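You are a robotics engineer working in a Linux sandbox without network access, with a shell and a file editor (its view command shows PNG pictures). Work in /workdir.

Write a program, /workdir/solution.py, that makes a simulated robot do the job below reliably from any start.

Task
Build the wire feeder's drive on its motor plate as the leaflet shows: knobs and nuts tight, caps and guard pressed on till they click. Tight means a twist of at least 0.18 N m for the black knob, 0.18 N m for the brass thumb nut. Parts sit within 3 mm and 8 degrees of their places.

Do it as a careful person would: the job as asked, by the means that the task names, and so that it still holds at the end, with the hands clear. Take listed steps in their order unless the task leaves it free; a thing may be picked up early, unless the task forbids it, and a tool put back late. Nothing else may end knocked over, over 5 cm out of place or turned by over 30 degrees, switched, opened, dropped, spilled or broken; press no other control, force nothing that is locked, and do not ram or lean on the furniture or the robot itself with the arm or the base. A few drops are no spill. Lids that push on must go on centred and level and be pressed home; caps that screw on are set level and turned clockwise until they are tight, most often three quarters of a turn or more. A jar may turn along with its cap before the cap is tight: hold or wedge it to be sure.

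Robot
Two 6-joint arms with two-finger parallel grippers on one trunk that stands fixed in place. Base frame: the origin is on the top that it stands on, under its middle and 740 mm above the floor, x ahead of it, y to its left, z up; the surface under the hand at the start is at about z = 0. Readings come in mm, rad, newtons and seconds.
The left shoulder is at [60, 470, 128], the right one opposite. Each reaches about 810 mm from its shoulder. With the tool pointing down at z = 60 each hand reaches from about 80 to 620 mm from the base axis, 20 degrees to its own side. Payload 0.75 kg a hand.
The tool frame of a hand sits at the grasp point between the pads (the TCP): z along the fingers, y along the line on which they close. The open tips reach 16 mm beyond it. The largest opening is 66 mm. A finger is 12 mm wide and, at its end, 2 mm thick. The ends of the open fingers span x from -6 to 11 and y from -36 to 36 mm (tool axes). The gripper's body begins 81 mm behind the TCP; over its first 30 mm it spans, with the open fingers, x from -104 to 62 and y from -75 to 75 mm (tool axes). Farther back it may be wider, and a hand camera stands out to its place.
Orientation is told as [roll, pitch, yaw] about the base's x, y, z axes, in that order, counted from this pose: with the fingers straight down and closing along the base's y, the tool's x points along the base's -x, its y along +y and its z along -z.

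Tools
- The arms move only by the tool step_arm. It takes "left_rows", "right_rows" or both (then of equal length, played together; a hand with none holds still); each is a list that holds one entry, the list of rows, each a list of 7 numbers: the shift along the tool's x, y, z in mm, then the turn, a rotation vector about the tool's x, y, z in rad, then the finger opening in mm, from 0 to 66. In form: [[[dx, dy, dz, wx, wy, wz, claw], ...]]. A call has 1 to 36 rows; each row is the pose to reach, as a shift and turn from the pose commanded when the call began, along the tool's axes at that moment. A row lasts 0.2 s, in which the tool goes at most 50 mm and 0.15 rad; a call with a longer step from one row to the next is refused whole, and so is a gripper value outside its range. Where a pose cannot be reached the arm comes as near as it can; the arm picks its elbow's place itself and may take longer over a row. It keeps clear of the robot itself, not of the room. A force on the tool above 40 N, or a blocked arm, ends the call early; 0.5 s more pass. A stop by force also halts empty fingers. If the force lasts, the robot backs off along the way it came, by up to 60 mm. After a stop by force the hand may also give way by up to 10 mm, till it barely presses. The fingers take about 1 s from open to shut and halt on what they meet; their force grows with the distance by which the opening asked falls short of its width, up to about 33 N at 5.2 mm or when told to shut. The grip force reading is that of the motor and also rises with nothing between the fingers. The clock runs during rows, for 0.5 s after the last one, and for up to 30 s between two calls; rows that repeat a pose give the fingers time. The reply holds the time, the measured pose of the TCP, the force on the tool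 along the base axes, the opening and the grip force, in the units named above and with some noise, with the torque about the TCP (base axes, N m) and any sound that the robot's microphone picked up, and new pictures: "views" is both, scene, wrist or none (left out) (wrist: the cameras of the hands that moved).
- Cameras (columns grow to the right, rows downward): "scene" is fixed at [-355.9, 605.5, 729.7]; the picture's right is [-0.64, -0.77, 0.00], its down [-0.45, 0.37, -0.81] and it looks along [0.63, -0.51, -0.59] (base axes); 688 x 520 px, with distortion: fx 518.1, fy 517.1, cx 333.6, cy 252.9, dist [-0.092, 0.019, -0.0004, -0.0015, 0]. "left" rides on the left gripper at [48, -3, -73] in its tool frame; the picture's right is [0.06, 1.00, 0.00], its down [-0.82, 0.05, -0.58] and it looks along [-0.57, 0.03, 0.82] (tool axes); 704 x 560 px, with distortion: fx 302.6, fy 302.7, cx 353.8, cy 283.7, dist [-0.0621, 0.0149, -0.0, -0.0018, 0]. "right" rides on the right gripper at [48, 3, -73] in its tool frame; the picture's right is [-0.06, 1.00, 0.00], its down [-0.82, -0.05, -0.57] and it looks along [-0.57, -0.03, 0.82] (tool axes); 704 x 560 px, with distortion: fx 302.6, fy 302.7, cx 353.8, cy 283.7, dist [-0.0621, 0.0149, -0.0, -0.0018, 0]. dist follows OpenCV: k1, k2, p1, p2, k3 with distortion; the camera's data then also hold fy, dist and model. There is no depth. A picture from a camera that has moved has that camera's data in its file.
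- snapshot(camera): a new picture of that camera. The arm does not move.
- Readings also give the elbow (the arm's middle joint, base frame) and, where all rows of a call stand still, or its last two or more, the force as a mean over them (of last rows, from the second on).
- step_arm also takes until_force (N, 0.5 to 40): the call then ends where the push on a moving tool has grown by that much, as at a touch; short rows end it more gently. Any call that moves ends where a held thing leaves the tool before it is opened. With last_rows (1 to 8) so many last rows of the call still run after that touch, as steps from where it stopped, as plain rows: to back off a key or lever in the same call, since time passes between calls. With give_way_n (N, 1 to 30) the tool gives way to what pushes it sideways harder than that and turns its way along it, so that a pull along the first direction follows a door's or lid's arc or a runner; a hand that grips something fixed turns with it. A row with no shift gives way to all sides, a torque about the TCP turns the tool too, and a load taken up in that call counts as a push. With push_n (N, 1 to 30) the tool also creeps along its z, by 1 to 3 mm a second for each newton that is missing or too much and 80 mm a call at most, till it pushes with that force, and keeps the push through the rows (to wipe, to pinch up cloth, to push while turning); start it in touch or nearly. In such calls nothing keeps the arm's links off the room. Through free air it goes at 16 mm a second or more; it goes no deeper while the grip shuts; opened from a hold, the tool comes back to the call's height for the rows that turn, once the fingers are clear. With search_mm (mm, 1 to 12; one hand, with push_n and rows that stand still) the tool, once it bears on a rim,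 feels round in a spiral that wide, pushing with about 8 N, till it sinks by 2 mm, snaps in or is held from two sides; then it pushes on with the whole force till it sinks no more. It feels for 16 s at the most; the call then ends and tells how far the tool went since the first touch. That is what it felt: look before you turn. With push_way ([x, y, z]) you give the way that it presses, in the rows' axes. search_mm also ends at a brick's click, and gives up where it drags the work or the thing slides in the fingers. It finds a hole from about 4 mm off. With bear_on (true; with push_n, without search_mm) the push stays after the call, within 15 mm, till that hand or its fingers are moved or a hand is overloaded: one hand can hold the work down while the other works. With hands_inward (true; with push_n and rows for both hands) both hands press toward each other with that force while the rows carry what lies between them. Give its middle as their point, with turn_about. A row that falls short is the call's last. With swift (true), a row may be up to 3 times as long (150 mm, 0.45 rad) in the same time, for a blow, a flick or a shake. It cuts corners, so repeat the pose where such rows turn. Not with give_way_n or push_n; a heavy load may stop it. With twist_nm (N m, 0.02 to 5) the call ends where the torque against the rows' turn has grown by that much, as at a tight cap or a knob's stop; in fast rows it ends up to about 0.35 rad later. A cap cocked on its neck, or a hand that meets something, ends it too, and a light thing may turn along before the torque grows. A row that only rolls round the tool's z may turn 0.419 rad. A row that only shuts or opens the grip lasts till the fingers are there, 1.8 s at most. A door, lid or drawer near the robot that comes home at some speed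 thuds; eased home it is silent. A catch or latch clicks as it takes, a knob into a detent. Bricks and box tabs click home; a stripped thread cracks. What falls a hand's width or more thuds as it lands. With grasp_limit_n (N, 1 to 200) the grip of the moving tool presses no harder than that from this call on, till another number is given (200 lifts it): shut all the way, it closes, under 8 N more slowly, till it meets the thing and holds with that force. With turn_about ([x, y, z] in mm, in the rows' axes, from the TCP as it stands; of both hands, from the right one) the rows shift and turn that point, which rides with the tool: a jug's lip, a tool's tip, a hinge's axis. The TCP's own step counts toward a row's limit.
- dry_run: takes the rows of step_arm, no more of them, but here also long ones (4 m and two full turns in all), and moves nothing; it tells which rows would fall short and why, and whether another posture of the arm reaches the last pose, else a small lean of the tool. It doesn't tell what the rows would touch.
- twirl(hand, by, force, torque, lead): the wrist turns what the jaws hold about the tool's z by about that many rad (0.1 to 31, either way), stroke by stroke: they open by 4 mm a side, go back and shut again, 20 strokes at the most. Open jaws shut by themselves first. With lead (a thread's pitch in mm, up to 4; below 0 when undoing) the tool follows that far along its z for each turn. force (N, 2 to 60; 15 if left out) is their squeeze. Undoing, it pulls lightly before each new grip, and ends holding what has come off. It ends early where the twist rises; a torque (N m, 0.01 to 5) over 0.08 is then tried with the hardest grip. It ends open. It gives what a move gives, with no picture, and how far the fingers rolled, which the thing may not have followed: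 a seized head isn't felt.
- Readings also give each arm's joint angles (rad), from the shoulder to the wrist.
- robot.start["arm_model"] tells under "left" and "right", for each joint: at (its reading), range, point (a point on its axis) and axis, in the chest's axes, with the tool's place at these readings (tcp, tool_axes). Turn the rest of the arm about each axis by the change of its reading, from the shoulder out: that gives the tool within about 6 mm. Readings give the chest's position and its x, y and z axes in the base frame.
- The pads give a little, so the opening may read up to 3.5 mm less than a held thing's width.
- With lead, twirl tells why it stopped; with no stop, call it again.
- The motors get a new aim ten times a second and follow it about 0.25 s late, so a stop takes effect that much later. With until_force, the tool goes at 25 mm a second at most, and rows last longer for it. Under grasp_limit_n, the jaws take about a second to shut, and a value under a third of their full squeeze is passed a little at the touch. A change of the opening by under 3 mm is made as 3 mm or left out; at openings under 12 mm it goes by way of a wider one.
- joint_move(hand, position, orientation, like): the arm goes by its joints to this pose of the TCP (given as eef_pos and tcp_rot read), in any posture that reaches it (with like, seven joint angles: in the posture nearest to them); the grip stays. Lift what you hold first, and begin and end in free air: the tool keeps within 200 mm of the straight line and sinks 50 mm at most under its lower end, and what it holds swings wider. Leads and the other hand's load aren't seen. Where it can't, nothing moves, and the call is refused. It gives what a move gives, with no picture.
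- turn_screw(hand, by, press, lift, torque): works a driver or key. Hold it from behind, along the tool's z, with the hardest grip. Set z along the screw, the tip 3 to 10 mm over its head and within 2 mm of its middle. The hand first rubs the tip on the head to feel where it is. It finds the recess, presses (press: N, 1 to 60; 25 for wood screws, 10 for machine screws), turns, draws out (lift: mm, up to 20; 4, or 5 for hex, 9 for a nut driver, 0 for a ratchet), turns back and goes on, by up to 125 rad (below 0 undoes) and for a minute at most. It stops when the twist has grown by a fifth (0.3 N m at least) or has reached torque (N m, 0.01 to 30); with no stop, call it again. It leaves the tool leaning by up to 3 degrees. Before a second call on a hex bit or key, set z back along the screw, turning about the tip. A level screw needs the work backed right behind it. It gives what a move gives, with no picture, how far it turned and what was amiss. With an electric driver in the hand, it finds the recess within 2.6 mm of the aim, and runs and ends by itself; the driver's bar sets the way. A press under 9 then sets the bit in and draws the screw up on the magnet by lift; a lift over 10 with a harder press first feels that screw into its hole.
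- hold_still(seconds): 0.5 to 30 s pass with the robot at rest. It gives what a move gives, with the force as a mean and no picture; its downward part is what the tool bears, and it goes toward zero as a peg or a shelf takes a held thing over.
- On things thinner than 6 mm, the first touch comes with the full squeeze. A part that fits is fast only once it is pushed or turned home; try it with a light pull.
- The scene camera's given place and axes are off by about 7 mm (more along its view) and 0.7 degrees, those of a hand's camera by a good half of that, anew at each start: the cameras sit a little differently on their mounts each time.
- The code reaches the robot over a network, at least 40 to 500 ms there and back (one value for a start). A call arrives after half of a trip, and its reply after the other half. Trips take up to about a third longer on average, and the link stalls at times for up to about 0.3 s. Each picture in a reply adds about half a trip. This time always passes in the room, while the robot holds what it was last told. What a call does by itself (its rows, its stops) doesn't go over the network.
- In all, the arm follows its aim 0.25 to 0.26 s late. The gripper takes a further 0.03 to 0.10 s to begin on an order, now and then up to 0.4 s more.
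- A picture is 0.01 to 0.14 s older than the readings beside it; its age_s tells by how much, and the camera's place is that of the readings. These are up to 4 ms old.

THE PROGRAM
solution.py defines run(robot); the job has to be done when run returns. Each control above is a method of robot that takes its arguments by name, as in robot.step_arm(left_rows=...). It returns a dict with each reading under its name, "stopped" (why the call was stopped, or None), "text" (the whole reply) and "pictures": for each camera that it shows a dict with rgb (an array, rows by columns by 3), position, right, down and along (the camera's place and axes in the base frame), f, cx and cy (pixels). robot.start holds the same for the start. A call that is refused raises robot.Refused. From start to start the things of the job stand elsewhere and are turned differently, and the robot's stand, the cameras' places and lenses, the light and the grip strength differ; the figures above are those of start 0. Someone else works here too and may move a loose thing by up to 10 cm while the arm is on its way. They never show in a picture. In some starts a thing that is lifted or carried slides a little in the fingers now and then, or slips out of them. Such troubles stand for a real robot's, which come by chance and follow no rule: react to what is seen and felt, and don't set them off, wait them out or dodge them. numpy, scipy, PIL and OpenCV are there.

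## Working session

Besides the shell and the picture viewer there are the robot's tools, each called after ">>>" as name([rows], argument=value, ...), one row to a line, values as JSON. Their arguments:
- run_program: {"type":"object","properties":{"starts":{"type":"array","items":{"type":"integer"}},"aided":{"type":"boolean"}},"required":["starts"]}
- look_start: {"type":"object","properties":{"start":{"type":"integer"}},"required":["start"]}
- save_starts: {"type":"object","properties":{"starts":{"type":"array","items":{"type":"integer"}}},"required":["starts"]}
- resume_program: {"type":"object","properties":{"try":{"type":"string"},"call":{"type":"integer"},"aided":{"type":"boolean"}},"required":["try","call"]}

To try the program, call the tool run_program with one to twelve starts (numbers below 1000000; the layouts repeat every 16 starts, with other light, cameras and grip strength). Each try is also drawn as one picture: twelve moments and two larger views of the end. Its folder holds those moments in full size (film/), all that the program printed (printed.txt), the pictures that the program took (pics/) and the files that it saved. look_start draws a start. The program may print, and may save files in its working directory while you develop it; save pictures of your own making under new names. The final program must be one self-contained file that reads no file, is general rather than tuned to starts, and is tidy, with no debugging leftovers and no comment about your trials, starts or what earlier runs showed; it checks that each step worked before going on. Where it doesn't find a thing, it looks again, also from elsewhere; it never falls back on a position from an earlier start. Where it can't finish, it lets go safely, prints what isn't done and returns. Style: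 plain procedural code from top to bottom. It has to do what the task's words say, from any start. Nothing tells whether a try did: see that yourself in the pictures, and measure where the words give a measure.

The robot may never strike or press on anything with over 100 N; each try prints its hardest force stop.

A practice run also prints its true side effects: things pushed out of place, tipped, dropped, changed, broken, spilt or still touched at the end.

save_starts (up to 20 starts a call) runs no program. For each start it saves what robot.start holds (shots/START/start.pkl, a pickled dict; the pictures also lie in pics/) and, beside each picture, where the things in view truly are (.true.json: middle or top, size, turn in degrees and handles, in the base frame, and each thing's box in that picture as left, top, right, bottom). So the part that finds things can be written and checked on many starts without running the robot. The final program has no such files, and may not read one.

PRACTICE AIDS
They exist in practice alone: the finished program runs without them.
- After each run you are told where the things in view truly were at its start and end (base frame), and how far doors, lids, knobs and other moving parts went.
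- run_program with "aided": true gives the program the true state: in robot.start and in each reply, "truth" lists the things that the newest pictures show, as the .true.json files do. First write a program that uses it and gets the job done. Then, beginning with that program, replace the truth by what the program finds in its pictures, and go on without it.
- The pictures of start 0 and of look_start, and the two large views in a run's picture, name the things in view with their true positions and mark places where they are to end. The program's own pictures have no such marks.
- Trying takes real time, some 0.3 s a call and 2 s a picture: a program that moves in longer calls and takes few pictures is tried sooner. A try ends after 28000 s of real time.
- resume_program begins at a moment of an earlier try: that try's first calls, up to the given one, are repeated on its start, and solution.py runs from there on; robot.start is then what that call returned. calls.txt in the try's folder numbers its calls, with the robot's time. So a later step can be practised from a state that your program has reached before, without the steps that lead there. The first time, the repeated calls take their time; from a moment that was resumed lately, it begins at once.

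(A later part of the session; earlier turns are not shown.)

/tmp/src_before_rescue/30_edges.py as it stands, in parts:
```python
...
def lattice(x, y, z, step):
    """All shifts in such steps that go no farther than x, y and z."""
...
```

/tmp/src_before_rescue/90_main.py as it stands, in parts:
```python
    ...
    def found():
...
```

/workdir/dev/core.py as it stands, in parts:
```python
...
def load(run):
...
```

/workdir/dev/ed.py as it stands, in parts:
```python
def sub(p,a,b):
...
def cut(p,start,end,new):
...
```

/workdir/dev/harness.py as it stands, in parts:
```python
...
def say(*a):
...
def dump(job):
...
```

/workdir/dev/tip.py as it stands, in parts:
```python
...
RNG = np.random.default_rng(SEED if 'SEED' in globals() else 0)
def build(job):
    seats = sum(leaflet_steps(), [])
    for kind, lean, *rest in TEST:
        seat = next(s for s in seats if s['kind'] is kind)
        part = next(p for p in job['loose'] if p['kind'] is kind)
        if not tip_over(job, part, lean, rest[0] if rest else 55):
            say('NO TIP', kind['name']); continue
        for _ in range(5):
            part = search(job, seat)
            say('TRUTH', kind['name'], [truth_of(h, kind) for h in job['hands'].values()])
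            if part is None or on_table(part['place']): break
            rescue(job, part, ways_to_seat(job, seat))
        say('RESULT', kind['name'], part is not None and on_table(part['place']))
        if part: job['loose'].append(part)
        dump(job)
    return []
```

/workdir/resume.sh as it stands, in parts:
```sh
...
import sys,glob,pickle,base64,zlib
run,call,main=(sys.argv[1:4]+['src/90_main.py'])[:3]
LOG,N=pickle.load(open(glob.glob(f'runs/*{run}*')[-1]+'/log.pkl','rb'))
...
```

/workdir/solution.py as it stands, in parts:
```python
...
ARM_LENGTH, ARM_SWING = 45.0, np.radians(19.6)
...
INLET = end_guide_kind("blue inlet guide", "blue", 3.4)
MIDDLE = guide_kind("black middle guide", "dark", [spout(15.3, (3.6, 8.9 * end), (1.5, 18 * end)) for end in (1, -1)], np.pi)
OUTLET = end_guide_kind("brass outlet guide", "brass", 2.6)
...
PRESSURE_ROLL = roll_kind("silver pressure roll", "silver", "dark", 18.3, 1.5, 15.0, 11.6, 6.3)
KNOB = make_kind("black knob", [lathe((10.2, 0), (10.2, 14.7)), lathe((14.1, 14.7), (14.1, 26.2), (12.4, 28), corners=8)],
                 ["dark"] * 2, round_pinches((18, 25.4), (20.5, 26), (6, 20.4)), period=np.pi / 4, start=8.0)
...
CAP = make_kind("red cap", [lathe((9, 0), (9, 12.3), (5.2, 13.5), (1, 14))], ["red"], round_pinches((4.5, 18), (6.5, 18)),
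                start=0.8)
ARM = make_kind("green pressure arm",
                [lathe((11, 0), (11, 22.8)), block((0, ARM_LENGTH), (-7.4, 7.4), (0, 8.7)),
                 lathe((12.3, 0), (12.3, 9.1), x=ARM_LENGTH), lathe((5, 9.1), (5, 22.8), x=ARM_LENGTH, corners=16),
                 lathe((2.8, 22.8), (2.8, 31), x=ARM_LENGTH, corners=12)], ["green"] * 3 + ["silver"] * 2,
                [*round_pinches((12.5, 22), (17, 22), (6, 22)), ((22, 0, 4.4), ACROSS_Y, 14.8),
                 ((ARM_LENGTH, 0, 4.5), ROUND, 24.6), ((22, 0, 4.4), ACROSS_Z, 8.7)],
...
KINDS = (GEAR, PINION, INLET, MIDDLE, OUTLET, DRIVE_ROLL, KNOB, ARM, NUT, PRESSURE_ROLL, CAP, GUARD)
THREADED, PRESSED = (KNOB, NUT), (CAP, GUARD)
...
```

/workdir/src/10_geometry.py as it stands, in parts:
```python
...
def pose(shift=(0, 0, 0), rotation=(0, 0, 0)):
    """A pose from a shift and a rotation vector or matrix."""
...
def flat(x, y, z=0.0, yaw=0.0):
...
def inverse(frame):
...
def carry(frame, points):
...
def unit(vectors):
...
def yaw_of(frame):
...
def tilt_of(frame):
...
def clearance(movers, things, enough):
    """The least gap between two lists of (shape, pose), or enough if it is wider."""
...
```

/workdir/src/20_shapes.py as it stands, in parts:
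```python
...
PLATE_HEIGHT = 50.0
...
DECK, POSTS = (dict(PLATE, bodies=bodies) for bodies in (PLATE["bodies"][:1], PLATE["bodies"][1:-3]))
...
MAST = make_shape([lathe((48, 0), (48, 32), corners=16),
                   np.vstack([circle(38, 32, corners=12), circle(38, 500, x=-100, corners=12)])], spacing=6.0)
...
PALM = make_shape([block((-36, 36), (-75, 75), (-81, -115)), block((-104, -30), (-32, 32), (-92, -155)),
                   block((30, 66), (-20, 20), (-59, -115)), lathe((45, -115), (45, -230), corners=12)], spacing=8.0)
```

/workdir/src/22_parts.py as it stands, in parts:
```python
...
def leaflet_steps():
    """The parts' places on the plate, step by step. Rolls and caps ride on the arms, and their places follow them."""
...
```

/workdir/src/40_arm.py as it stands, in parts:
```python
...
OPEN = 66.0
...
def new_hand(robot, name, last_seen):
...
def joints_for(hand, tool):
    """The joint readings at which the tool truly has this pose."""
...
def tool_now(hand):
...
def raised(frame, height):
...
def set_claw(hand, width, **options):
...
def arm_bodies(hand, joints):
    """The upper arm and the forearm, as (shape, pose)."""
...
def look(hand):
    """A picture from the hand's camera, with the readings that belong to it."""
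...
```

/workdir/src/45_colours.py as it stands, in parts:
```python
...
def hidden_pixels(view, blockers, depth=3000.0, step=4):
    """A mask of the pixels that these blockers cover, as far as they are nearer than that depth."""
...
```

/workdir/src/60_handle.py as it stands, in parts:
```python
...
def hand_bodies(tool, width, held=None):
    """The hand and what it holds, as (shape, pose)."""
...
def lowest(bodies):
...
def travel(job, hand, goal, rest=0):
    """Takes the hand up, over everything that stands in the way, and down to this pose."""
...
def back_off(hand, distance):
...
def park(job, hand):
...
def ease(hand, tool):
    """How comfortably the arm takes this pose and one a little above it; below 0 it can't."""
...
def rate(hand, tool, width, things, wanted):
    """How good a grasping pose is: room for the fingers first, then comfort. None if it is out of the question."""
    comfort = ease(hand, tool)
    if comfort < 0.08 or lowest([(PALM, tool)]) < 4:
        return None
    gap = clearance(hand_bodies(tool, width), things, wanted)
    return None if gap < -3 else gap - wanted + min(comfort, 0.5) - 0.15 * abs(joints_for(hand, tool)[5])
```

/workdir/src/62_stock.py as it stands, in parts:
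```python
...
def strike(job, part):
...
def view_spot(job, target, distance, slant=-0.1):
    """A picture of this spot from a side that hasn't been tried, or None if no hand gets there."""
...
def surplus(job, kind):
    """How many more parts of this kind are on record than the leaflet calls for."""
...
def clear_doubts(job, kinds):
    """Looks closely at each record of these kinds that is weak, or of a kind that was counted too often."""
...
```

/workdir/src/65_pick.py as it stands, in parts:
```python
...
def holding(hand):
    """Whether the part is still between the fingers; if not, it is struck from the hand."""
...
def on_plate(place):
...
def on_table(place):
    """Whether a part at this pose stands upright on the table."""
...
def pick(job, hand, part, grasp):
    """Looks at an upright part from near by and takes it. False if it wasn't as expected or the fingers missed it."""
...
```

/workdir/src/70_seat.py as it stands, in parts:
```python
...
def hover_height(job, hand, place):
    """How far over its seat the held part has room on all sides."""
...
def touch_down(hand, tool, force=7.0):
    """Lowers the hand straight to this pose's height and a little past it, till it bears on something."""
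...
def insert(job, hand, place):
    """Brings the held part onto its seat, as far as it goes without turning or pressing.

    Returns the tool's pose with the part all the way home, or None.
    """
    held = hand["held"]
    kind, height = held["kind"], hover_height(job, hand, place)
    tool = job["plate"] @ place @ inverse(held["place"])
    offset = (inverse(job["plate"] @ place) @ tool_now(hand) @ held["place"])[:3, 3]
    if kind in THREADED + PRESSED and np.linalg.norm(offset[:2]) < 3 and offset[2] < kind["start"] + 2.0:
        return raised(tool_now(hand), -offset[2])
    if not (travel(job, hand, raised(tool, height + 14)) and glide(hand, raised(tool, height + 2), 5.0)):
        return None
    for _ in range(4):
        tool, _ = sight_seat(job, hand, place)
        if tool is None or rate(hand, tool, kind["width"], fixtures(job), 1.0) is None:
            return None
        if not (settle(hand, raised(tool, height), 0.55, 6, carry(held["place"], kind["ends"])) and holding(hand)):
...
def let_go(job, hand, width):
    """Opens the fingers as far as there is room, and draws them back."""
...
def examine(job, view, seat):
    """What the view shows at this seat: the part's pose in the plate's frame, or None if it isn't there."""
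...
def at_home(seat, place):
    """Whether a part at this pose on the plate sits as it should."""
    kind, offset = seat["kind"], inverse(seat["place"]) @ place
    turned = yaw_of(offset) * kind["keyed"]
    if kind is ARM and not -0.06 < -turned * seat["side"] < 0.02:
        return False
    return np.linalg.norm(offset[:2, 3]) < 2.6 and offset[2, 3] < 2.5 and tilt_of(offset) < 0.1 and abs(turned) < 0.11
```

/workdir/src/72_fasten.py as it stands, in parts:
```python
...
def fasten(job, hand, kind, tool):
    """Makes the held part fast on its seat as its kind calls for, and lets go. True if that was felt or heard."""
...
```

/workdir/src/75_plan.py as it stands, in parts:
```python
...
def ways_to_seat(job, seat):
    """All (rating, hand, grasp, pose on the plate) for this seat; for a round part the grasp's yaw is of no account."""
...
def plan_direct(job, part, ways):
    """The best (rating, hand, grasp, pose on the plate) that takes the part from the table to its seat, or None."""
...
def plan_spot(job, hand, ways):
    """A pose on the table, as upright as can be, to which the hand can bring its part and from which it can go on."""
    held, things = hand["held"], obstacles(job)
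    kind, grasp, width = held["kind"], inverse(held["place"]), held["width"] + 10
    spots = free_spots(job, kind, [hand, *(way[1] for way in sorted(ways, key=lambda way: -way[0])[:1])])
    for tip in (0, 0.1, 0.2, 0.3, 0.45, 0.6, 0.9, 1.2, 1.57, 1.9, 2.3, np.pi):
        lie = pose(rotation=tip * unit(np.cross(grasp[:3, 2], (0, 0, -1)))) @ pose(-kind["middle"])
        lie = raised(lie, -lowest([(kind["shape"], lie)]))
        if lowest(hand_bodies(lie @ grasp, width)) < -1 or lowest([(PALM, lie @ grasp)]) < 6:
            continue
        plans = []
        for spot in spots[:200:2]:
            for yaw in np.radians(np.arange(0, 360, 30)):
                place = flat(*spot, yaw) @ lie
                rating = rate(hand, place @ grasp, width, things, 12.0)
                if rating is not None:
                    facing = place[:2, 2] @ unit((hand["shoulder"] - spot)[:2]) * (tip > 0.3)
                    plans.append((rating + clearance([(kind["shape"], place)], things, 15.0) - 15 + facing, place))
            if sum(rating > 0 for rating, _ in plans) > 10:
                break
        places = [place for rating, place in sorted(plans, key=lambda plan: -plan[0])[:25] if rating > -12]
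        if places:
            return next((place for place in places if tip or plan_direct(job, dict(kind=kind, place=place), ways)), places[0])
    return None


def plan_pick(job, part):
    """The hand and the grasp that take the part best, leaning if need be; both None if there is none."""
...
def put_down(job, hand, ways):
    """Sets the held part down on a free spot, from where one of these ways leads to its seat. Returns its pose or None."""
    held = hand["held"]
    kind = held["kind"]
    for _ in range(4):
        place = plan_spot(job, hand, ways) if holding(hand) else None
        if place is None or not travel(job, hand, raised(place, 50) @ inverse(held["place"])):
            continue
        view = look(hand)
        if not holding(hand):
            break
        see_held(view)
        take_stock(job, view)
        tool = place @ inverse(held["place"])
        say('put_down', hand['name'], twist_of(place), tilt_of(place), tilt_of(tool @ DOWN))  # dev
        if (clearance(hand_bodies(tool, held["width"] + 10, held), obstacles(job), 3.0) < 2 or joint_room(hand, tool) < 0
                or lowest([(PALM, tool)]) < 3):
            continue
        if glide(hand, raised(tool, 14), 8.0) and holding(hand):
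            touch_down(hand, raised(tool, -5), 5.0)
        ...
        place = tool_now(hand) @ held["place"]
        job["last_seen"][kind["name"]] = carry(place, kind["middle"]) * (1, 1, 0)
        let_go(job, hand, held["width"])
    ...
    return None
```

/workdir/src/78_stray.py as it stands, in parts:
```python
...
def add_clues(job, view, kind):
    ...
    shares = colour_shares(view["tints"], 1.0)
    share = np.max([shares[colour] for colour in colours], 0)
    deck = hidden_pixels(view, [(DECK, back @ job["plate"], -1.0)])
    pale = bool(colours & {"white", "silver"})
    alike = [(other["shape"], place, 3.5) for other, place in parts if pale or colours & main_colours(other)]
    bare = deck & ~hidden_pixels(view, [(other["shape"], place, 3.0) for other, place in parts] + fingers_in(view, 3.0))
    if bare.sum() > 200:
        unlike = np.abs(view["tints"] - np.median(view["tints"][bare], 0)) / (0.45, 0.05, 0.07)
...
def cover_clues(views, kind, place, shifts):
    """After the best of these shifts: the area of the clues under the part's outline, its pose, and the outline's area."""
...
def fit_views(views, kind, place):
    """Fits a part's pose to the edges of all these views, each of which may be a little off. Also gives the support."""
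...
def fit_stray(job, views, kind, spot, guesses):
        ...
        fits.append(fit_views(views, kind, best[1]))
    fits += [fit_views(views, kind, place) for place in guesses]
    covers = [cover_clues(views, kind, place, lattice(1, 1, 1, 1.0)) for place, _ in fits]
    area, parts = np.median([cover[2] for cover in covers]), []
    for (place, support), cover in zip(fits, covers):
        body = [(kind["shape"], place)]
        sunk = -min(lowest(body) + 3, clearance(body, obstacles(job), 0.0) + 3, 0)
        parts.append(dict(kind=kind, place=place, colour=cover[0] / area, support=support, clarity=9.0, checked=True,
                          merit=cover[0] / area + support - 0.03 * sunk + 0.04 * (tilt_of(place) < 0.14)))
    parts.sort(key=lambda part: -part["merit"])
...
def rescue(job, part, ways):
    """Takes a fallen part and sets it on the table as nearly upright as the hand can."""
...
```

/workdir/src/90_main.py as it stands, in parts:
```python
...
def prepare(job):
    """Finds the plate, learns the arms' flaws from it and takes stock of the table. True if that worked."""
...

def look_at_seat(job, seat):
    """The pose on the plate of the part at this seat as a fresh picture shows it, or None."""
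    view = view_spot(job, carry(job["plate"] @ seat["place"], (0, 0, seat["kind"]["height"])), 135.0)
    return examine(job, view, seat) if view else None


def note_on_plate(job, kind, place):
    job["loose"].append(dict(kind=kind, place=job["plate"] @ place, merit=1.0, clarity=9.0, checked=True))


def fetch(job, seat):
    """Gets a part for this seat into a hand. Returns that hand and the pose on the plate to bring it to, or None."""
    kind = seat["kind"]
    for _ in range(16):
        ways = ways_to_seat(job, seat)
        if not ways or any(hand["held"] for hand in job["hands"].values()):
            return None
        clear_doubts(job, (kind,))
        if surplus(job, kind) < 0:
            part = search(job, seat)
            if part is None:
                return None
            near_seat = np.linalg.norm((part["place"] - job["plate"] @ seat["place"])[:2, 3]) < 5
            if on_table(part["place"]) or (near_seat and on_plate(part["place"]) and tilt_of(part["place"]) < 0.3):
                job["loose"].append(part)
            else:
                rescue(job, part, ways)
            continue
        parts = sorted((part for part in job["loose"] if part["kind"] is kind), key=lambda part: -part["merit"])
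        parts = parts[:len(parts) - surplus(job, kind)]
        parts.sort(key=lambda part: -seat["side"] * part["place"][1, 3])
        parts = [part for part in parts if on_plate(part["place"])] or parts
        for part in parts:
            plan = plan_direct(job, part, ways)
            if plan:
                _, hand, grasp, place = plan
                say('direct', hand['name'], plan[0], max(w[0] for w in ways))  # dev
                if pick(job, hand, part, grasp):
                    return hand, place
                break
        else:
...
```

```bash
cd /workdir/dev && cat > e1.py <<'EOF'
from ed import *
sub('60_handle.py','''    comfort = ease(hand, tool)
    if comfort < 0.08 or lowest([(PALM, tool)]) < 4:
        return None
''','''    comfort, joints, mast = ease(hand, tool), joints_for(hand, tool), [(MAST, np.eye(4))]
    if (comfort < 0.08 or lowest([(PALM, tool)]) < 4 or clearance([(PALM, tool)], mast, 3.0) < 3
            or clearance(arm_bodies(hand, joints)[1:], mast, 0.0) < -8):
        return None
''')
sub('60_handle.py','abs(joints_for(hand, tool)[5])','abs(joints[5])')
sub('78_stray.py','''    share = np.max([shares[colour] for colour in colours], 0)
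    deck = hidden_pixels(view, [(DECK, back @ job["plate"], -1.0)])
    pale = bool(colours & {"white", "silver"})
''','''    pale = bool(colours & {"white", "silver"})
    share = np.max([0.7 * pale * shares["dark"], *(shares[colour] for colour in colours)], 0)
    deck = hidden_pixels(view, [(DECK, back @ job["plate"], -1.0)])
''')
sub('78_stray.py','''    fits += [fit_views(views, kind, place) for place in guesses]
''','''    level = max((found for found in tries if tilt_of(found[1]) < 0.01), key=lambda found: found[0])[1]
    level = raised(level, PLATE_HEIGHT * (spot[2] > PLATE_HEIGHT) - level[2, 3])
    fits += [fit_views(views, kind, place) for place in (cover_clues(views, kind, level, lattice(9, 9, 0, 1.5))[1], *guesses)]
''')
sub('78_stray.py','''        body = [(kind["shape"], place)]
''','''        if kind in REVERSIBLE and place[2, 2] < 0:
            place = place @ pose((0, 0, kind["height"]), (np.pi, 0, 0))
        body = [(kind["shape"], place)]
''')
sub('78_stray.py','0.04 * (tilt_of(place) < 0.14)','0.08 * (tilt_of(place) < 0.14)')
sub('75_plan.py','''facing = place[:2, 2] @ unit((hand["shoulder"] - spot)[:2]) * (tip > 0.3)''','''facing = 3 * unit(place[:2, 2]) @ unit((hand["shoulder"] - spot)[:2]) * (tip > 0.3)''')
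sub('75_plan.py','''            if sum(rating > 0 for rating, _ in plans) > 10:''','''            if sum(rating > 2.5 * (tip > 0.3) for rating, _ in plans) > 10:''')
EOF
python3 e1.py; python3 st.py 026 | cut -c1-170
```

```text
87 [([138.0, 11.0, 14.0], 180)]   stray black knob [136.47  10.2   15.25] [(180, 0.89, 0.77, 1.66), (180, 0.89, 0.77, 1.66), (180, 0.89, 0.77, 1.66)]
110 [([165.0, 159.0, 13.0], 90)]   stray black knob [165.43 157.83  12.22] [(89, 0.91, 0.78, 1.69), (89, 0.91, 0.78, 1.69), (89, 0.91, 0.78, 1.69)]
130 [([299.0, 162.0, 14.0], 0)]   stray black knob [297.95 160.01  13.49] [(1, 0.85, 0.88, 1.8), (1, 0.85, 0.88, 1.8), (1, 0.85, 0.88, 1.8)]
159 [([146.0, -49.0, 7.0], 90)]   stray blue inlet guide [145.49 -49.12   7.17] [(90, 0.67, 0.76, 1.43), (93, 0.68, 0.74, 1.42), (91, 0.59, 0.52, 1.11)]
180 [([126.0, -78.0, 7.0], 90)]   stray blue inlet guide [124.93 -79.01   7.27] [(90, 0.63, 0.81, 1.44), (90, 0.62, 0.81, 1.44), (93, 0.6, 0.58, 1.18)]
201 [([355.0, 198.0, 7.0], 90)]   stray blue inlet guide [355.28 195.31   6.65] [(89, 0.74, 0.78, 1.52), (89, 0.74, 0.78, 1.52), (72, 0.71, 0.63, 1.33)]
222 [([102.0, 99.0, 14.0], 0)]   stray blue inlet guide [101.69  98.1   13.69] [(1, 0.63, 0.82, 1.53), (1, 0.63, 0.82, 1.53), (178, 0.59, 0.67, 1.26)]
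242 [([96.0, -2.0, 12.0], 90)]   stray green pressure arm [94.98 -3.49 14.11] [(90, 0.74, 0.64, 1.38), (90, 0.74, 0.64, 1.38), (90, 0.7, 0.63, 1.33)]
261 [([135.0, -67.0, 12.0], 90)]   stray green pressure arm [133.77 -67.73  12.51] [(91, 0.73, 0.66, 1.39), (91, 0.72, 0.66, 1.38), (91, 0.71, 0.66, 1.37)]
280 [([319.0, 424.0, 16.0], 0)]   stray green pressure arm [320.43 421.12  14.5 ] [(0, 0.62, 0.73, 1.44), (0, 0.62, 0.73, 1.43), (1, 0.58, 0.49, 1.16)]
299 [([123.0, -55.0, 11.0], 0)]   stray white gear [120.65 -59.87   8.5 ] [(1, 0.6, 0.71, 1.39), (1, 0.61, 0.7, 1.39), (1, 0.6, 0.71, 1.39)]
322 [([140.0, 2.0, 11.0], 0)]   stray white gear [137.69   2.09  10.66] [(3, 0.67, 0.52, 1.27), (2, 0.67, 0.51, 1.26), (1, 0.66, 0.52, 1.26)]
344 [([402.0, 163.0, 11.0], 0)]   stray white gear [401.37 160.92  11.62] [(1, 0.58, 0.45, 1.11), (5, 0.6, 0.44, 1.11), (6, 0.59, 0.44, 1.11)]
366 [([122.0, 0.0, 11.0], 0)]   stray white gear [121.52  -0.52  10.81] [(3, 0.7, 0.55, 1.33), (2, 0.7, 0.55, 1.32), (3, 0.69, 0.54, 1.31)]
386 [([118.0, -94.0, 6.0], 180)]   stray yellow drive roll [115.1  -94.76   5.31] [(2, 0.86, 0.93, 1.87), (2, 0.86, 0.93, 1.86), (1, 0.86, 0.89, 1.83)]
419 [([118.0, -94.0, 6.0], 180)]   stray yellow drive roll [116.7  -96.42   4.77] [(2, 0.89, 0.91, 1.88), (1, 0.89, 0.86, 1.83), (0, 0.88, 0.8, 1.76)]
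444 [([145.0, 68.0, 6.0], 0)]   stray yellow drive roll [144.01  65.31   3.6 ] [(2, 0.86, 0.86, 1.79), (0, 0.85, 0.86, 1.79), (0, 0.84, 0.86, 1.78)]
```

```bash
cd /workdir; python3 - <<'EOF'
import json,glob
f=sorted(glob.glob('shots/0/**/*scene*.true.json',recursive=True))[0]
d=json.load(open(f)); 
for t in (d if isinstance(d,list) else d.get('things',d)): print(str(t)[:200])
EOF
```

```text
{'name': 'brass pinion', 'centre': [460.0, 466.0, 10.0], 'size': [27.0, 27.0, 20.0], 'yaw': 3.0, 'tilt': 0, 'foot_top_z': [0.0, 20.0], 'box': [131, 324, 147, 339]}
{'name': 'blue inlet guide', 'centre': [431.0, 142.0, 14.0], 'size': [46.0, 14.0, 28.0], 'yaw': 4.0, 'tilt': 0, 'foot_top_z': [0.0, 28.0], 'box': [273, 265, 288, 280]}
{'name': 'black middle guide', 'centre': [147.0, -109.0, 14.0], 'size': [36.0, 14.0, 28.0], 'yaw': 175.0, 'tilt': 0, 'foot_top_z': [0.0, 28.0], 'box': [444, 284, 457, 300]}
{'name': 'brass outlet guide', 'centre': [181.0, -347.0, 14.0], 'size': [46.0, 14.0, 28.0], 'yaw': -5.0, 'tilt': 0, 'foot_top_z': [0.0, 28.0], 'box': [496, 238, 513, 252]}
{'name': 'white gear', 'centre': [270.0, 351.0, 11.0], 'size': [45.0, 45.0, 22.0], 'yaw': -32.0, 'tilt': 0, 'foot_top_z': [0.0, 22.0], 'box': [225, 350, 249, 373]}
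{'name': 'yellow drive roll', 'centre': [378.0, 271.0, 6.0], 'size': [37.0, 37.0, 12.0], 'yaw': 135.0, 'tilt': 0, 'foot_top_z': [0.0, 12.0], 'box': [233, 304, 252, 320]}
{'name': 'green pressure arm', 'centre': [483.0, 351.0, 16.0], 'size': [68.0, 24.0, 31.0], 'yaw': -175.0, 'tilt': 0, 'foot_top_z': [0.0, 31.0]}
{'name': 'silver pressure roll', 'centre': [163.0, 234.0, 6.0], 'size': [37.0, 37.0, 12.0], 'yaw': 1.0, 'tilt': 0, 'foot_top_z': [0.0, 12.0], 'box': [310, 356, 330, 375]}
{'name': 'white gear', 'centre': [189.0, -190.0, 11.0], 'size': [45.0, 45.0, 22.0], 'yaw': -33.0, 'tilt': 0, 'foot_top_z': [0.0, 22.0], 'box': [449, 263, 470, 279]}
{'name': 'yellow drive roll', 'centre': [204.0, -97.0, 6.0], 'size': [37.0, 37.0, 12.0], 'yaw': 17.0, 'tilt': 0, 'foot_top_z': [0.0, 12.0], 'box': [419, 277, 436, 291]}
{'name': 'green pressure arm', 'centre': [488.0, -270.0, 16.0], 'size': [68.0, 24.0, 31.0], 'yaw': 56.0, 'tilt': 0, 'foot_top_z': [0.0, 31.0], 'box': [382, 199, 407, 211]}
{'name': 'silver pressure roll', 'centre': [278.0, -214.0, 6.0], 'size': [37.0, 37.0, 12.0], 'yaw': -61.0, 'tilt': 0, 'foot_top_z': [0.0, 12.0], 'box': [430, 243, 446, 256]}
{'name': 'black knob', 'centre': [453.0, -28.0, 14.0], 'size': [28.0, 28.0, 28.0], 'yaw': 66.0, 'tilt': 0, 'foot_top_z': [0.0, 28.0], 'box': [327, 234, 339, 249]}
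{'name': 'red cap', 'centre': [450.0, 83.0, 7.0], 'size': [18.0, 18.0, 14.0], 'yaw': 43.0, 'tilt': 0, 'foot_top_z': [0.0, 14.0], 'box': [293, 257, 300, 266]}
{'name': 'brass thumb nut', 'centre': [408.0, 445.0, 9.0], 'size': [26.0, 26.0, 18.0], 'yaw': 134.0, 'tilt': 0, 'foot_top_z': [0.0, 18.0], 'box': [151, 333, 165, 347]}
{'name': 'black knob', 'centre': [368.0, -112.0, 14.0], 'size': [28.0, 28.0, 28.0], 'yaw': 6.0, 'tilt': 0, 'foot_top_z': [0.0, 28.0], 'box': [376, 238, 388, 252]}
```

```bash
cd /workdir/dev && cat > t6.py <<'EOF'
from core import *
import os
for d in sorted(glob.glob('/workdir/runs/0*')):
    if not os.path.exists(d+'/log.pkl') or int(os.path.basename(d)[:3])<13: continue
    LOG,N=load(d); names=set(); last={}
    for i,(n,kw,r) in enumerate(LOG):
        for t in r.get('truth',[]):
            names.add(t['name'])
    print(os.path.basename(d),len(LOG),[n for n in names if n not in [k['name'] for k in KINDS]])
EOF
python3 t6.py; grep -h "pick .* \[\]$" ../runs/0[12]*/said.txt | head -20
```

```text
013_start0 190 []
014_start0 83 []
015_start0 834 []
016_start0 59 []
017_start3 59 []
018_start0 65 []
018_start3 65 []
018_start5 65 []
019_start2 315 []
020_start2 147 []
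021_start2 316 ['leaflet']
022_start4 557 []
023_start3 362 []
023_start9 646 []
024_start4 210 []
025_start4 114 []
026_start4 379 []
[253] pick yellow drive roll right [401.29  -5.44   7.02] []
[259] pick yellow drive roll left [426.61 192.13   6.39] []
[169] pick black middle guide left [29.91 61.43 13.29] []
[173] pick black middle guide left [29.91 61.43 13.29] []
[177] pick black middle guide left [29.91 61.43 13.29] []
[181] pick black middle guide left [29.91 61.43 13.29] []
[185] pick black middle guide left [29.91 61.43 13.29] []
[189] pick black middle guide left [29.91 61.43 13.29] []
[390] pick green pressure arm right [ 466.09 -134.88   13.78] []
[394] pick green pressure arm right [ 465.66 -135.65   16.17] []
```

```bash
cd /workdir/dev && cat > e1.py <<'EOF'
from ed import *
cut('90_main.py','def look_at_seat',None,'''def look_at_seat(job, seat):
    """The pose on the plate of the part at this seat as a fresh picture shows it, or None."""
    view = view_spot(job, carry(job["plate"] @ seat["place"], (0, 0, seat["kind"]["height"])), 135.0)
    return examine(job, view, seat) if view else None


def note_mounted(job, seat, place):
    if seat["kind"] is ARM or seat["kind"] is KNOB:
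        seat["place"] = flat(*seat["place"][:3, 3], yaw_of(place))
    job["mounted"].append(seat)


def follow_arm(job, seat):
    """Moves the seat of a pressure roll or cap to where its arm's pin stands."""
    arm = next(part for part in job["mounted"] if part["kind"] is ARM and part["side"] == seat["side"])
    seat["place"] = flat(*carry(arm["place"], (ARM_LENGTH, 0, 0))[:2], seat["place"][2, 3])


def fetch(job, seat, ways):
    """Takes a part for this seat and returns the hand and the pose on the plate to bring it to.

    Returns None if it missed, or if the part first had to be set down within better reach.
    """
    kind = seat["kind"]
    parts = sorted((part for part in job["loose"] if part["kind"] is kind), key=lambda part: -part["merit"])
    parts = sorted(parts[:len(parts) - surplus(job, kind)], key=lambda part: -seat["side"] * part["place"][1, 3])
    parts = [part for part in parts if on_plate(part["place"])] or parts
    for part in parts:
        plan = plan_direct(job, part, ways)
        if plan:
            _, hand, grasp, place = plan
            say('direct', hand['name'], plan[0], max(w[0] for w in ways))  # dev
            return (hand, place) if pick(job, hand, part, grasp) else None
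    hand, grasp = plan_pick(job, parts[0])
    say('shift', hand and hand['name'])  # dev
    if hand is None:
        strike(job, parts[0])
        rescue(job, parts[0], ways)
    elif pick(job, hand, parts[0], grasp):
        place = put_down(job, hand, ways)
        if place is not None and tilt_of(place) < 0.14:
            job["loose"].append(dict(kind=kind, place=flat(*place[:2, 3], 0, yaw_of(place)), merit=1.0, clarity=0.0))
    return None


def install(job, seat, ways, hand, place):
    """Puts the held part in its seat and makes it fast. True once that was felt or heard, and seen."""
    kind = seat["kind"]
    hand["heard"] = ""
    tool = insert(job, hand, place)
    if tool is None or not holding(hand):
        say('not inserted')  # dev
        put_down(job, hand, ways)
        return False
    fast = fasten(job, hand, kind, tool)
    job["last_seen"][kind["name"]] = tool[:3, 3] * (1, 1, 0)
    place = examine(job, look(hand), seat)
    for _ in range(2):
        place = place if at_home(seat, place) else look_at_seat(job, seat)
    say('mounted?', kind['name'], fast, at_home(seat, place))  # dev
    if fast and at_home(seat, place):
        note_mounted(job, seat, place)
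    return fast and at_home(seat, place)


def mount(job, seat):
    """Tries till a part sits in this seat as it should. False if it can't be found or won't go in."""
    kind = seat["kind"]
    if kind in (PRESSURE_ROLL, CAP):
        follow_arm(job, seat)
    for _ in range(24):
        ways = ways_to_seat(job, seat)
        if not ways or any(hand["held"] for hand in job["hands"].values()):
            return False
        clear_doubts(job, (kind,))
        if surplus(job, kind) >= 0:
            fetched = fetch(job, seat, ways)
            if fetched and install(job, seat, ways, *fetched):
                return True
            continue
        part = search(job, seat)
        if part is None:
            return False
        offset = inverse(job["plate"] @ seat["place"]) @ part["place"]
        in_seat = np.linalg.norm(offset[:2, 3]) < 6 and tilt_of(offset) < 0.3
        place = look_at_seat(job, seat) if in_seat and kind not in THREADED + PRESSED else None
        if at_home(seat, place):
            note_mounted(job, seat, place)
            return True
        if in_seat or on_table(part["place"]):
            job["loose"].append(part)
        else:
            rescue(job, part, ways)
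    return False


def build(job, seats):
    """Follows the leaflet, then makes sure that the guides, which nothing holds down, are still in their pockets."""
    dump(job)  # dev
    for seat in seats:
        if any(seat is other for other in job['mounted']): continue  # dev
        if not mount(job, seat):
            return
        dump(job)  # dev
    for seat in seats:
        if seat["kind"] in (INLET, MIDDLE, OUTLET) and not any(at_home(seat, look_at_seat(job, seat)) for _ in range(4)):
            job["mounted"] = [other for other in job["mounted"] if other is not seat]
            job["last_seen"][seat["kind"]["name"]] = carry(job["plate"], seat["place"][:3, 3]) * (1, 1, 0)
            mount(job, seat)


def finish(job):
    """Sets down whatever is still held and takes the hands clear."""
    for hand in job["hands"].values():
        put_down(job, hand, [])
        if holding(hand):
            touch_down(hand, raised(tool_now(hand), -lowest(hand_bodies(tool_now(hand), OPEN, hand["held"]))), 5.0)
            let_go(job, hand, hand["held"]["width"])
        park(job, hand)


def new_job(robot):
    last_seen = {}
    return dict(hands={name: new_hand(robot, name, last_seen) for name in ("left", "right")}, last_seen=last_seen,
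                sightings=[], plate=np.eye(4), leaflet=None, loose=[], mounted=[], viewpoints=[], missed=[])


def run(robot):
    job, seats = new_job(robot), sum(leaflet_steps(), [])
    seats[:len(job['mounted'])] = job['mounted']  # dev
    try:
        if prepare(job):
            build(job, seats)
    except robot.Refused as refusal:
        print("A move was refused:", refusal)
    finish(job)
    undone = [seat["kind"]["name"] for seat in seats if not any(seat is other for other in job["mounted"])]
    print("Not done: " + ", ".join(undone) if undone else "The drive is built.")
''')
sub('70_seat.py','''    """Whether a part at this pose on the plate sits as it should."""
''','''    """Whether a part at this pose on the plate sits as it should; None is no part."""
    if place is None:
        return False
''')
sub('75_plan.py','''    held = hand["held"]
    kind = held["kind"]
    for _ in range(4):
        place = plan_spot(job, hand, ways) if holding(hand) else None
''','''    held = hand["held"]
    for _ in range(4):
        place = plan_spot(job, hand, ways) if holding(hand) else None
''')
sub('75_plan.py','job["last_seen"][kind["name"]] = carry(place, kind["middle"]) * (1, 1, 0)','job["last_seen"][held["kind"]["name"]] = carry(place, held["kind"]["middle"]) * (1, 1, 0)')
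sub('75_plan.py','''            return next((place for place in places if tip or plan_direct(job, dict(kind=kind, place=place), ways)), places[0])''','''            direct = (place for place in places if not tip and plan_direct(job, dict(kind=kind, place=place), ways))
            return next(direct, places[0])''')
EOF
python3 e1.py; cd ..; cat > dev/trouble.py <<'EOF'
# deliberate drops over the plate in the real flow: PLAN maps seat number -> (sideways mm, extra height, lean)
RNG = np.random.default_rng(SEED if 'SEED' in globals() else 0)
PLAN = {0: (25, 15, 0), 2: (12, 15, 0.3), 3: (8, 15, 0.3), 4: (4, 5, 0), 6: (10, 10, 0), 8: (8, 10, 0.2), 9: (3, 0, 0), 10: (12, 10, 0.2),
        12: (8, 10, 0.2), 14: (10, 10, 0), 16: (6, 10, 0.2), 17: (20, 20, 0), 18: (8, 10, 0)}
_insert = insert
def insert(job, hand, place):
    plan = PLAN.pop(len(job['mounted']), None)
    if plan is None: return _insert(job, hand, place)
    held = hand['held']; a = RNG.uniform(0, 6.28)
    tool = job['plate'] @ place @ inverse(held['place'])
    tool = pose((plan[0] * np.cos(a), plan[0] * np.sin(a), hover_height(job, hand, place) + plan[1])) @ tool @ pose(rotation=(0, plan[2], 0))
    travel(job, hand, tool); set_claw(hand, 66); hand['claw'] = 66; back_off(hand, 30); set_claw(hand, 0); holding(hand)
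    say('DROPPED', held['kind']['name'])
    return None
_search = search
def search(job, seat):
    part = _search(job, seat); kind = seat['kind']
    say('TRUTH', [[(t['centre'], t['tilt']) for t in h['reading'].get('truth', []) if t['name'].startswith(kind['name'])] for h in job['hands'].values() if h['reading'].get('pictures')])
    return part
EOF
sed -i 's/^def build(job):/def build(job, seats):/' dev/tip.py; ./resume.sh 022 67 dev/trouble.py
```

```text
states at [67, 87, 104, 123, 143, 162, 192, 212, 228, 265, 311, 331, 347, 405, 465, 481, 498, 518, 535, 555]
resume at call 67
```

>>> resume_program(try="022_start4", call=67, aided=true)

```text
start 4: the program ran to its end; ended at 3677 s after 967 calls; force stops 3, the hardest at 46 N; side effects: wd nut0 on the floor; picture: runs/027_start4/film.png
truly, at the start (base frame, mm): brass pinion middle [231.0, 380.0, 10.0], turned 95.0 degrees; blue inlet guide middle [56.0, 162.0, 14.0], turned -178.0 degrees; black middle guide middle [459.0, -104.0, 14.0], turned 153.0 degrees; brass outlet guide middle [454.0, 77.0, 14.0], turned 132.0 degrees; white gear middle [520.0, 352.0, 11.0], turned -119.0 degrees; yellow drive roll middle [465.0, 219.0, 6.0], turned -139.0 degrees; green pressure arm middle [293.0, 279.0, 16.0], turned 145.0 degrees; silver pressure roll middle [385.0, 366.0, 6.0], turned 96.0 degrees; white gear middle [57.0, -105.0, 11.0], turned -113.0 degrees; yellow drive roll middle [505.0, -295.0, 6.0], turned 105.0 degrees; green pressure arm middle [150.0, -275.0, 16.0], turned 42.0 degrees; silver pressure roll middle [443.0, -399.0, 6.0], turned -22.0 degrees; black knob middle [288.0, 193.0, 14.0], turned 70.0 degrees; red cap middle [227.0, 156.0, 7.0], turned -112.0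 degrees; brass thumb nut middle [105.0, 216.0, 9.0], turned -82.0 degrees; black knob middle [487.0, -222.0, 14.0], turned -39.0 degrees
truly, at the end (base frame, mm): brass pinion middle [238.0, 0.0, 60.0], turned 116.0 degrees; blue inlet guide middle [258.0, 70.0, 63.0], turned -40.0 degrees; black middle guide middle [275.0, 0.0, 64.0], turned -87.0 degrees; brass outlet guide middle [275.0, -71.0, 64.0], turned 90.0 degrees; white gear middle [256.0, 32.0, 61.0], turned -124.0 degrees; yellow drive roll middle [255.0, 32.0, 66.0], turned -58.0 degrees; green pressure arm middle [301.0, 52.0, 66.0], turned -109.0 degrees; white gear middle [257.0, -32.0, 61.0], turned -47.0 degrees; yellow drive roll middle [257.0, -32.0, 66.0], turned 174.0 degrees; green pressure arm middle [302.0, -52.0, 66.0], turned 110.0 degrees; silver pressure roll middle [443.0, -399.0, 6.0], turned -22.0 degrees; black knob middle [256.0, 32.0, 86.0], turned 149.0 degrees; red cap middle [227.0, 156.0, 7.0], turned -112.0 degrees; brass thumb nut middle [795.0, -1657.0, -727.0], turned -91.0 degrees; black knob middle [256.0, -32.0, 86.0], turned -168.0 degrees; red cap middle [272.0, -435.0, 7.0], turned -76.0 degrees
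Not done: brass thumb nut, brass thumb nut, silver pressure roll, silver pressure roll, red cap, red cap, orange gear guard
cpu 642 | [78] LOST white gear [235.96  11.15 165.35]; [78] not inserted; [78] search white gear [235.96  11.15  60.  ]; [101] search white gear [145.34  -6.82  10.  ]; [116] search white gear [145.69  -8.13  10.  ]; [169] LOST brass pinion [231.13  -0.3  144.63]; [169] not inserted; [169] search brass pinion [231.13  -0.3   60.  ]; [196] search brass pinion [139.76  -0.65  10.  ]; [220] search brass pinion [161.47 -39.73  10.  ]; [263] not inserted; [264] LOST black middle guide [ 314.96 -101.79  125.06]; [264] search black middle guide [ 314.96 -101.79   60.  ]; [283] search black middle guide [296.12 -50.52  60.  ]; [297] search black middle guide [296.16 -49.92  60.  ]; [311] search black middle guide [296.3  -49.87  60.  ]; [337] search black middle guide [295.93 -49.9   60.  ]; [350] search black middle guide [296.09 -50.    60.  ]; [362] search black middle guide [295.71 -50.15  60.  ]; [37
```

```bash
cd /workdir; ls; ls src dev; wc -l src/*; cat dev/f.sh; cat build.sh; cat resume.sh
```

```text
build.sh
dev
pics
resume.sh
runs
shots
solution.py
src
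start0
dev:
_main.py
b.py
c.py
cal0.py
cal1.py
closeups.py
colstat.py
core.py
crops.py
crops2.py
data.py
det.py
drop.py
e1.py
ed.py
f.sh
fing.py
fing2.py
fing3.py
fitplate.py
fr.py
g.py
h.py
harness.py
k.py
lib0.py
lib1.py
main1.py
main2.py
main3.py
main4.py
main5.py
main6.py
mont.py
obs0.pkl
ortho.py
platefits.pkl
poses1.pkl
pshapes.py
pshapes2.py
recal.py
show.py
st.py
stiff.py
t.py
t1.py
t2.py
t3.py
t4.py
t5.py
t6.py
tip.py
tr.py
trouble.py
tru.py
tuneparts.py
tuneplate.py

src:
10_geometry.py
20_shapes.py
22_parts.py
30_edges.py
40_arm.py
45_colours.py
50_calibrate.py
55_find.py
60_handle.py
62_stock.py
65_pick.py
70_seat.py
72_fasten.py
75_plan.py
78_stray.py
90_main.py
   179 src/10_geometry.py
    69 src/20_shapes.py
   112 src/22_parts.py
   156 src/30_edges.py
   239 src/40_arm.py
    70 src/45_colours.py
   146 src/50_calibrate.py
   187 src/55_find.py
    83 src/60_handle.py
    76 src/62_stock.py
   162 src/65_pick.py
   159 src/70_seat.py
    90 src/72_fasten.py
   115 src/75_plan.py
   233 src/78_stray.py
   171 src/90_main.py
  2247 total
#!/bin/bash
# f.sh RUN [first] [last]: short log
awk -F'[][]' -v a=${2:-0} -v b=${3:-99999} '$2>=a && $2<=b' /workdir/runs/$1*/said.txt | grep -v "  plate \[" | grep -v "roll -5" | grep -v "): touch$" | grep -v "since the first touch" | grep -v "] *width" | sed -E 's/  +/ /g; s/\[ /[/g; s/STOPPED step_arm stopped in row [0-9]+/STOP/; s/[()]//g; s/(\.[0-9])[0-9]/\1/g' | cut -c1-${W:-130}
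#!/bin/bash
# usage: build.sh [dev [main.py]]
cd /workdir
if [ "$1" = dev ]; then
  if [ -n "$2" ]; then cat $(ls src/[0-8]*.py) $2 dev/harness.py > solution.py; else cat src/[0-9]*.py dev/harness.py > solution.py; fi
else cat src/[0-9]*.py | grep -v '# dev$' > solution.py; fi
python3 -m py_compile solution.py && rm -rf __pycache__
#!/bin/bash
# usage: resume.sh RUN CALL main.py : embeds the last dumped state at or before CALL
cd /workdir && python3 - "$@" <<'PY'
import sys,glob,pickle,base64,zlib
run,call,main=(sys.argv[1:4]+['src/90_main.py'])[:3]
LOG,N=pickle.load(open(glob.glob(f'runs/*{run}*')[-1]+'/log.pkl','rb'))
off=([a[1] for n,a,k in N if a[0]=='offset'] or [0])[0]
S=[(n-1+off,a[1]) for n,a,k in N if a[0]=='state']
print('states at',[n for n,_ in S])
n,state=[s for s in S if s[0]<=int(call)][-1]
open('dev/_main.py','w').write((open('src/90_main.py').read() if main!='src/90_main.py' else '')+open(main).read()+'\nimport base64, pickle, zlib\nSTATE = pickle.loads(zlib.decompress(base64.b64decode(%r)))\nOFFSET = %d\n'%(base64.b64encode(zlib.compress(pickle.dumps(state))),n))
print('resume at call',n)
PY
./build.sh dev dev/_main.py
```

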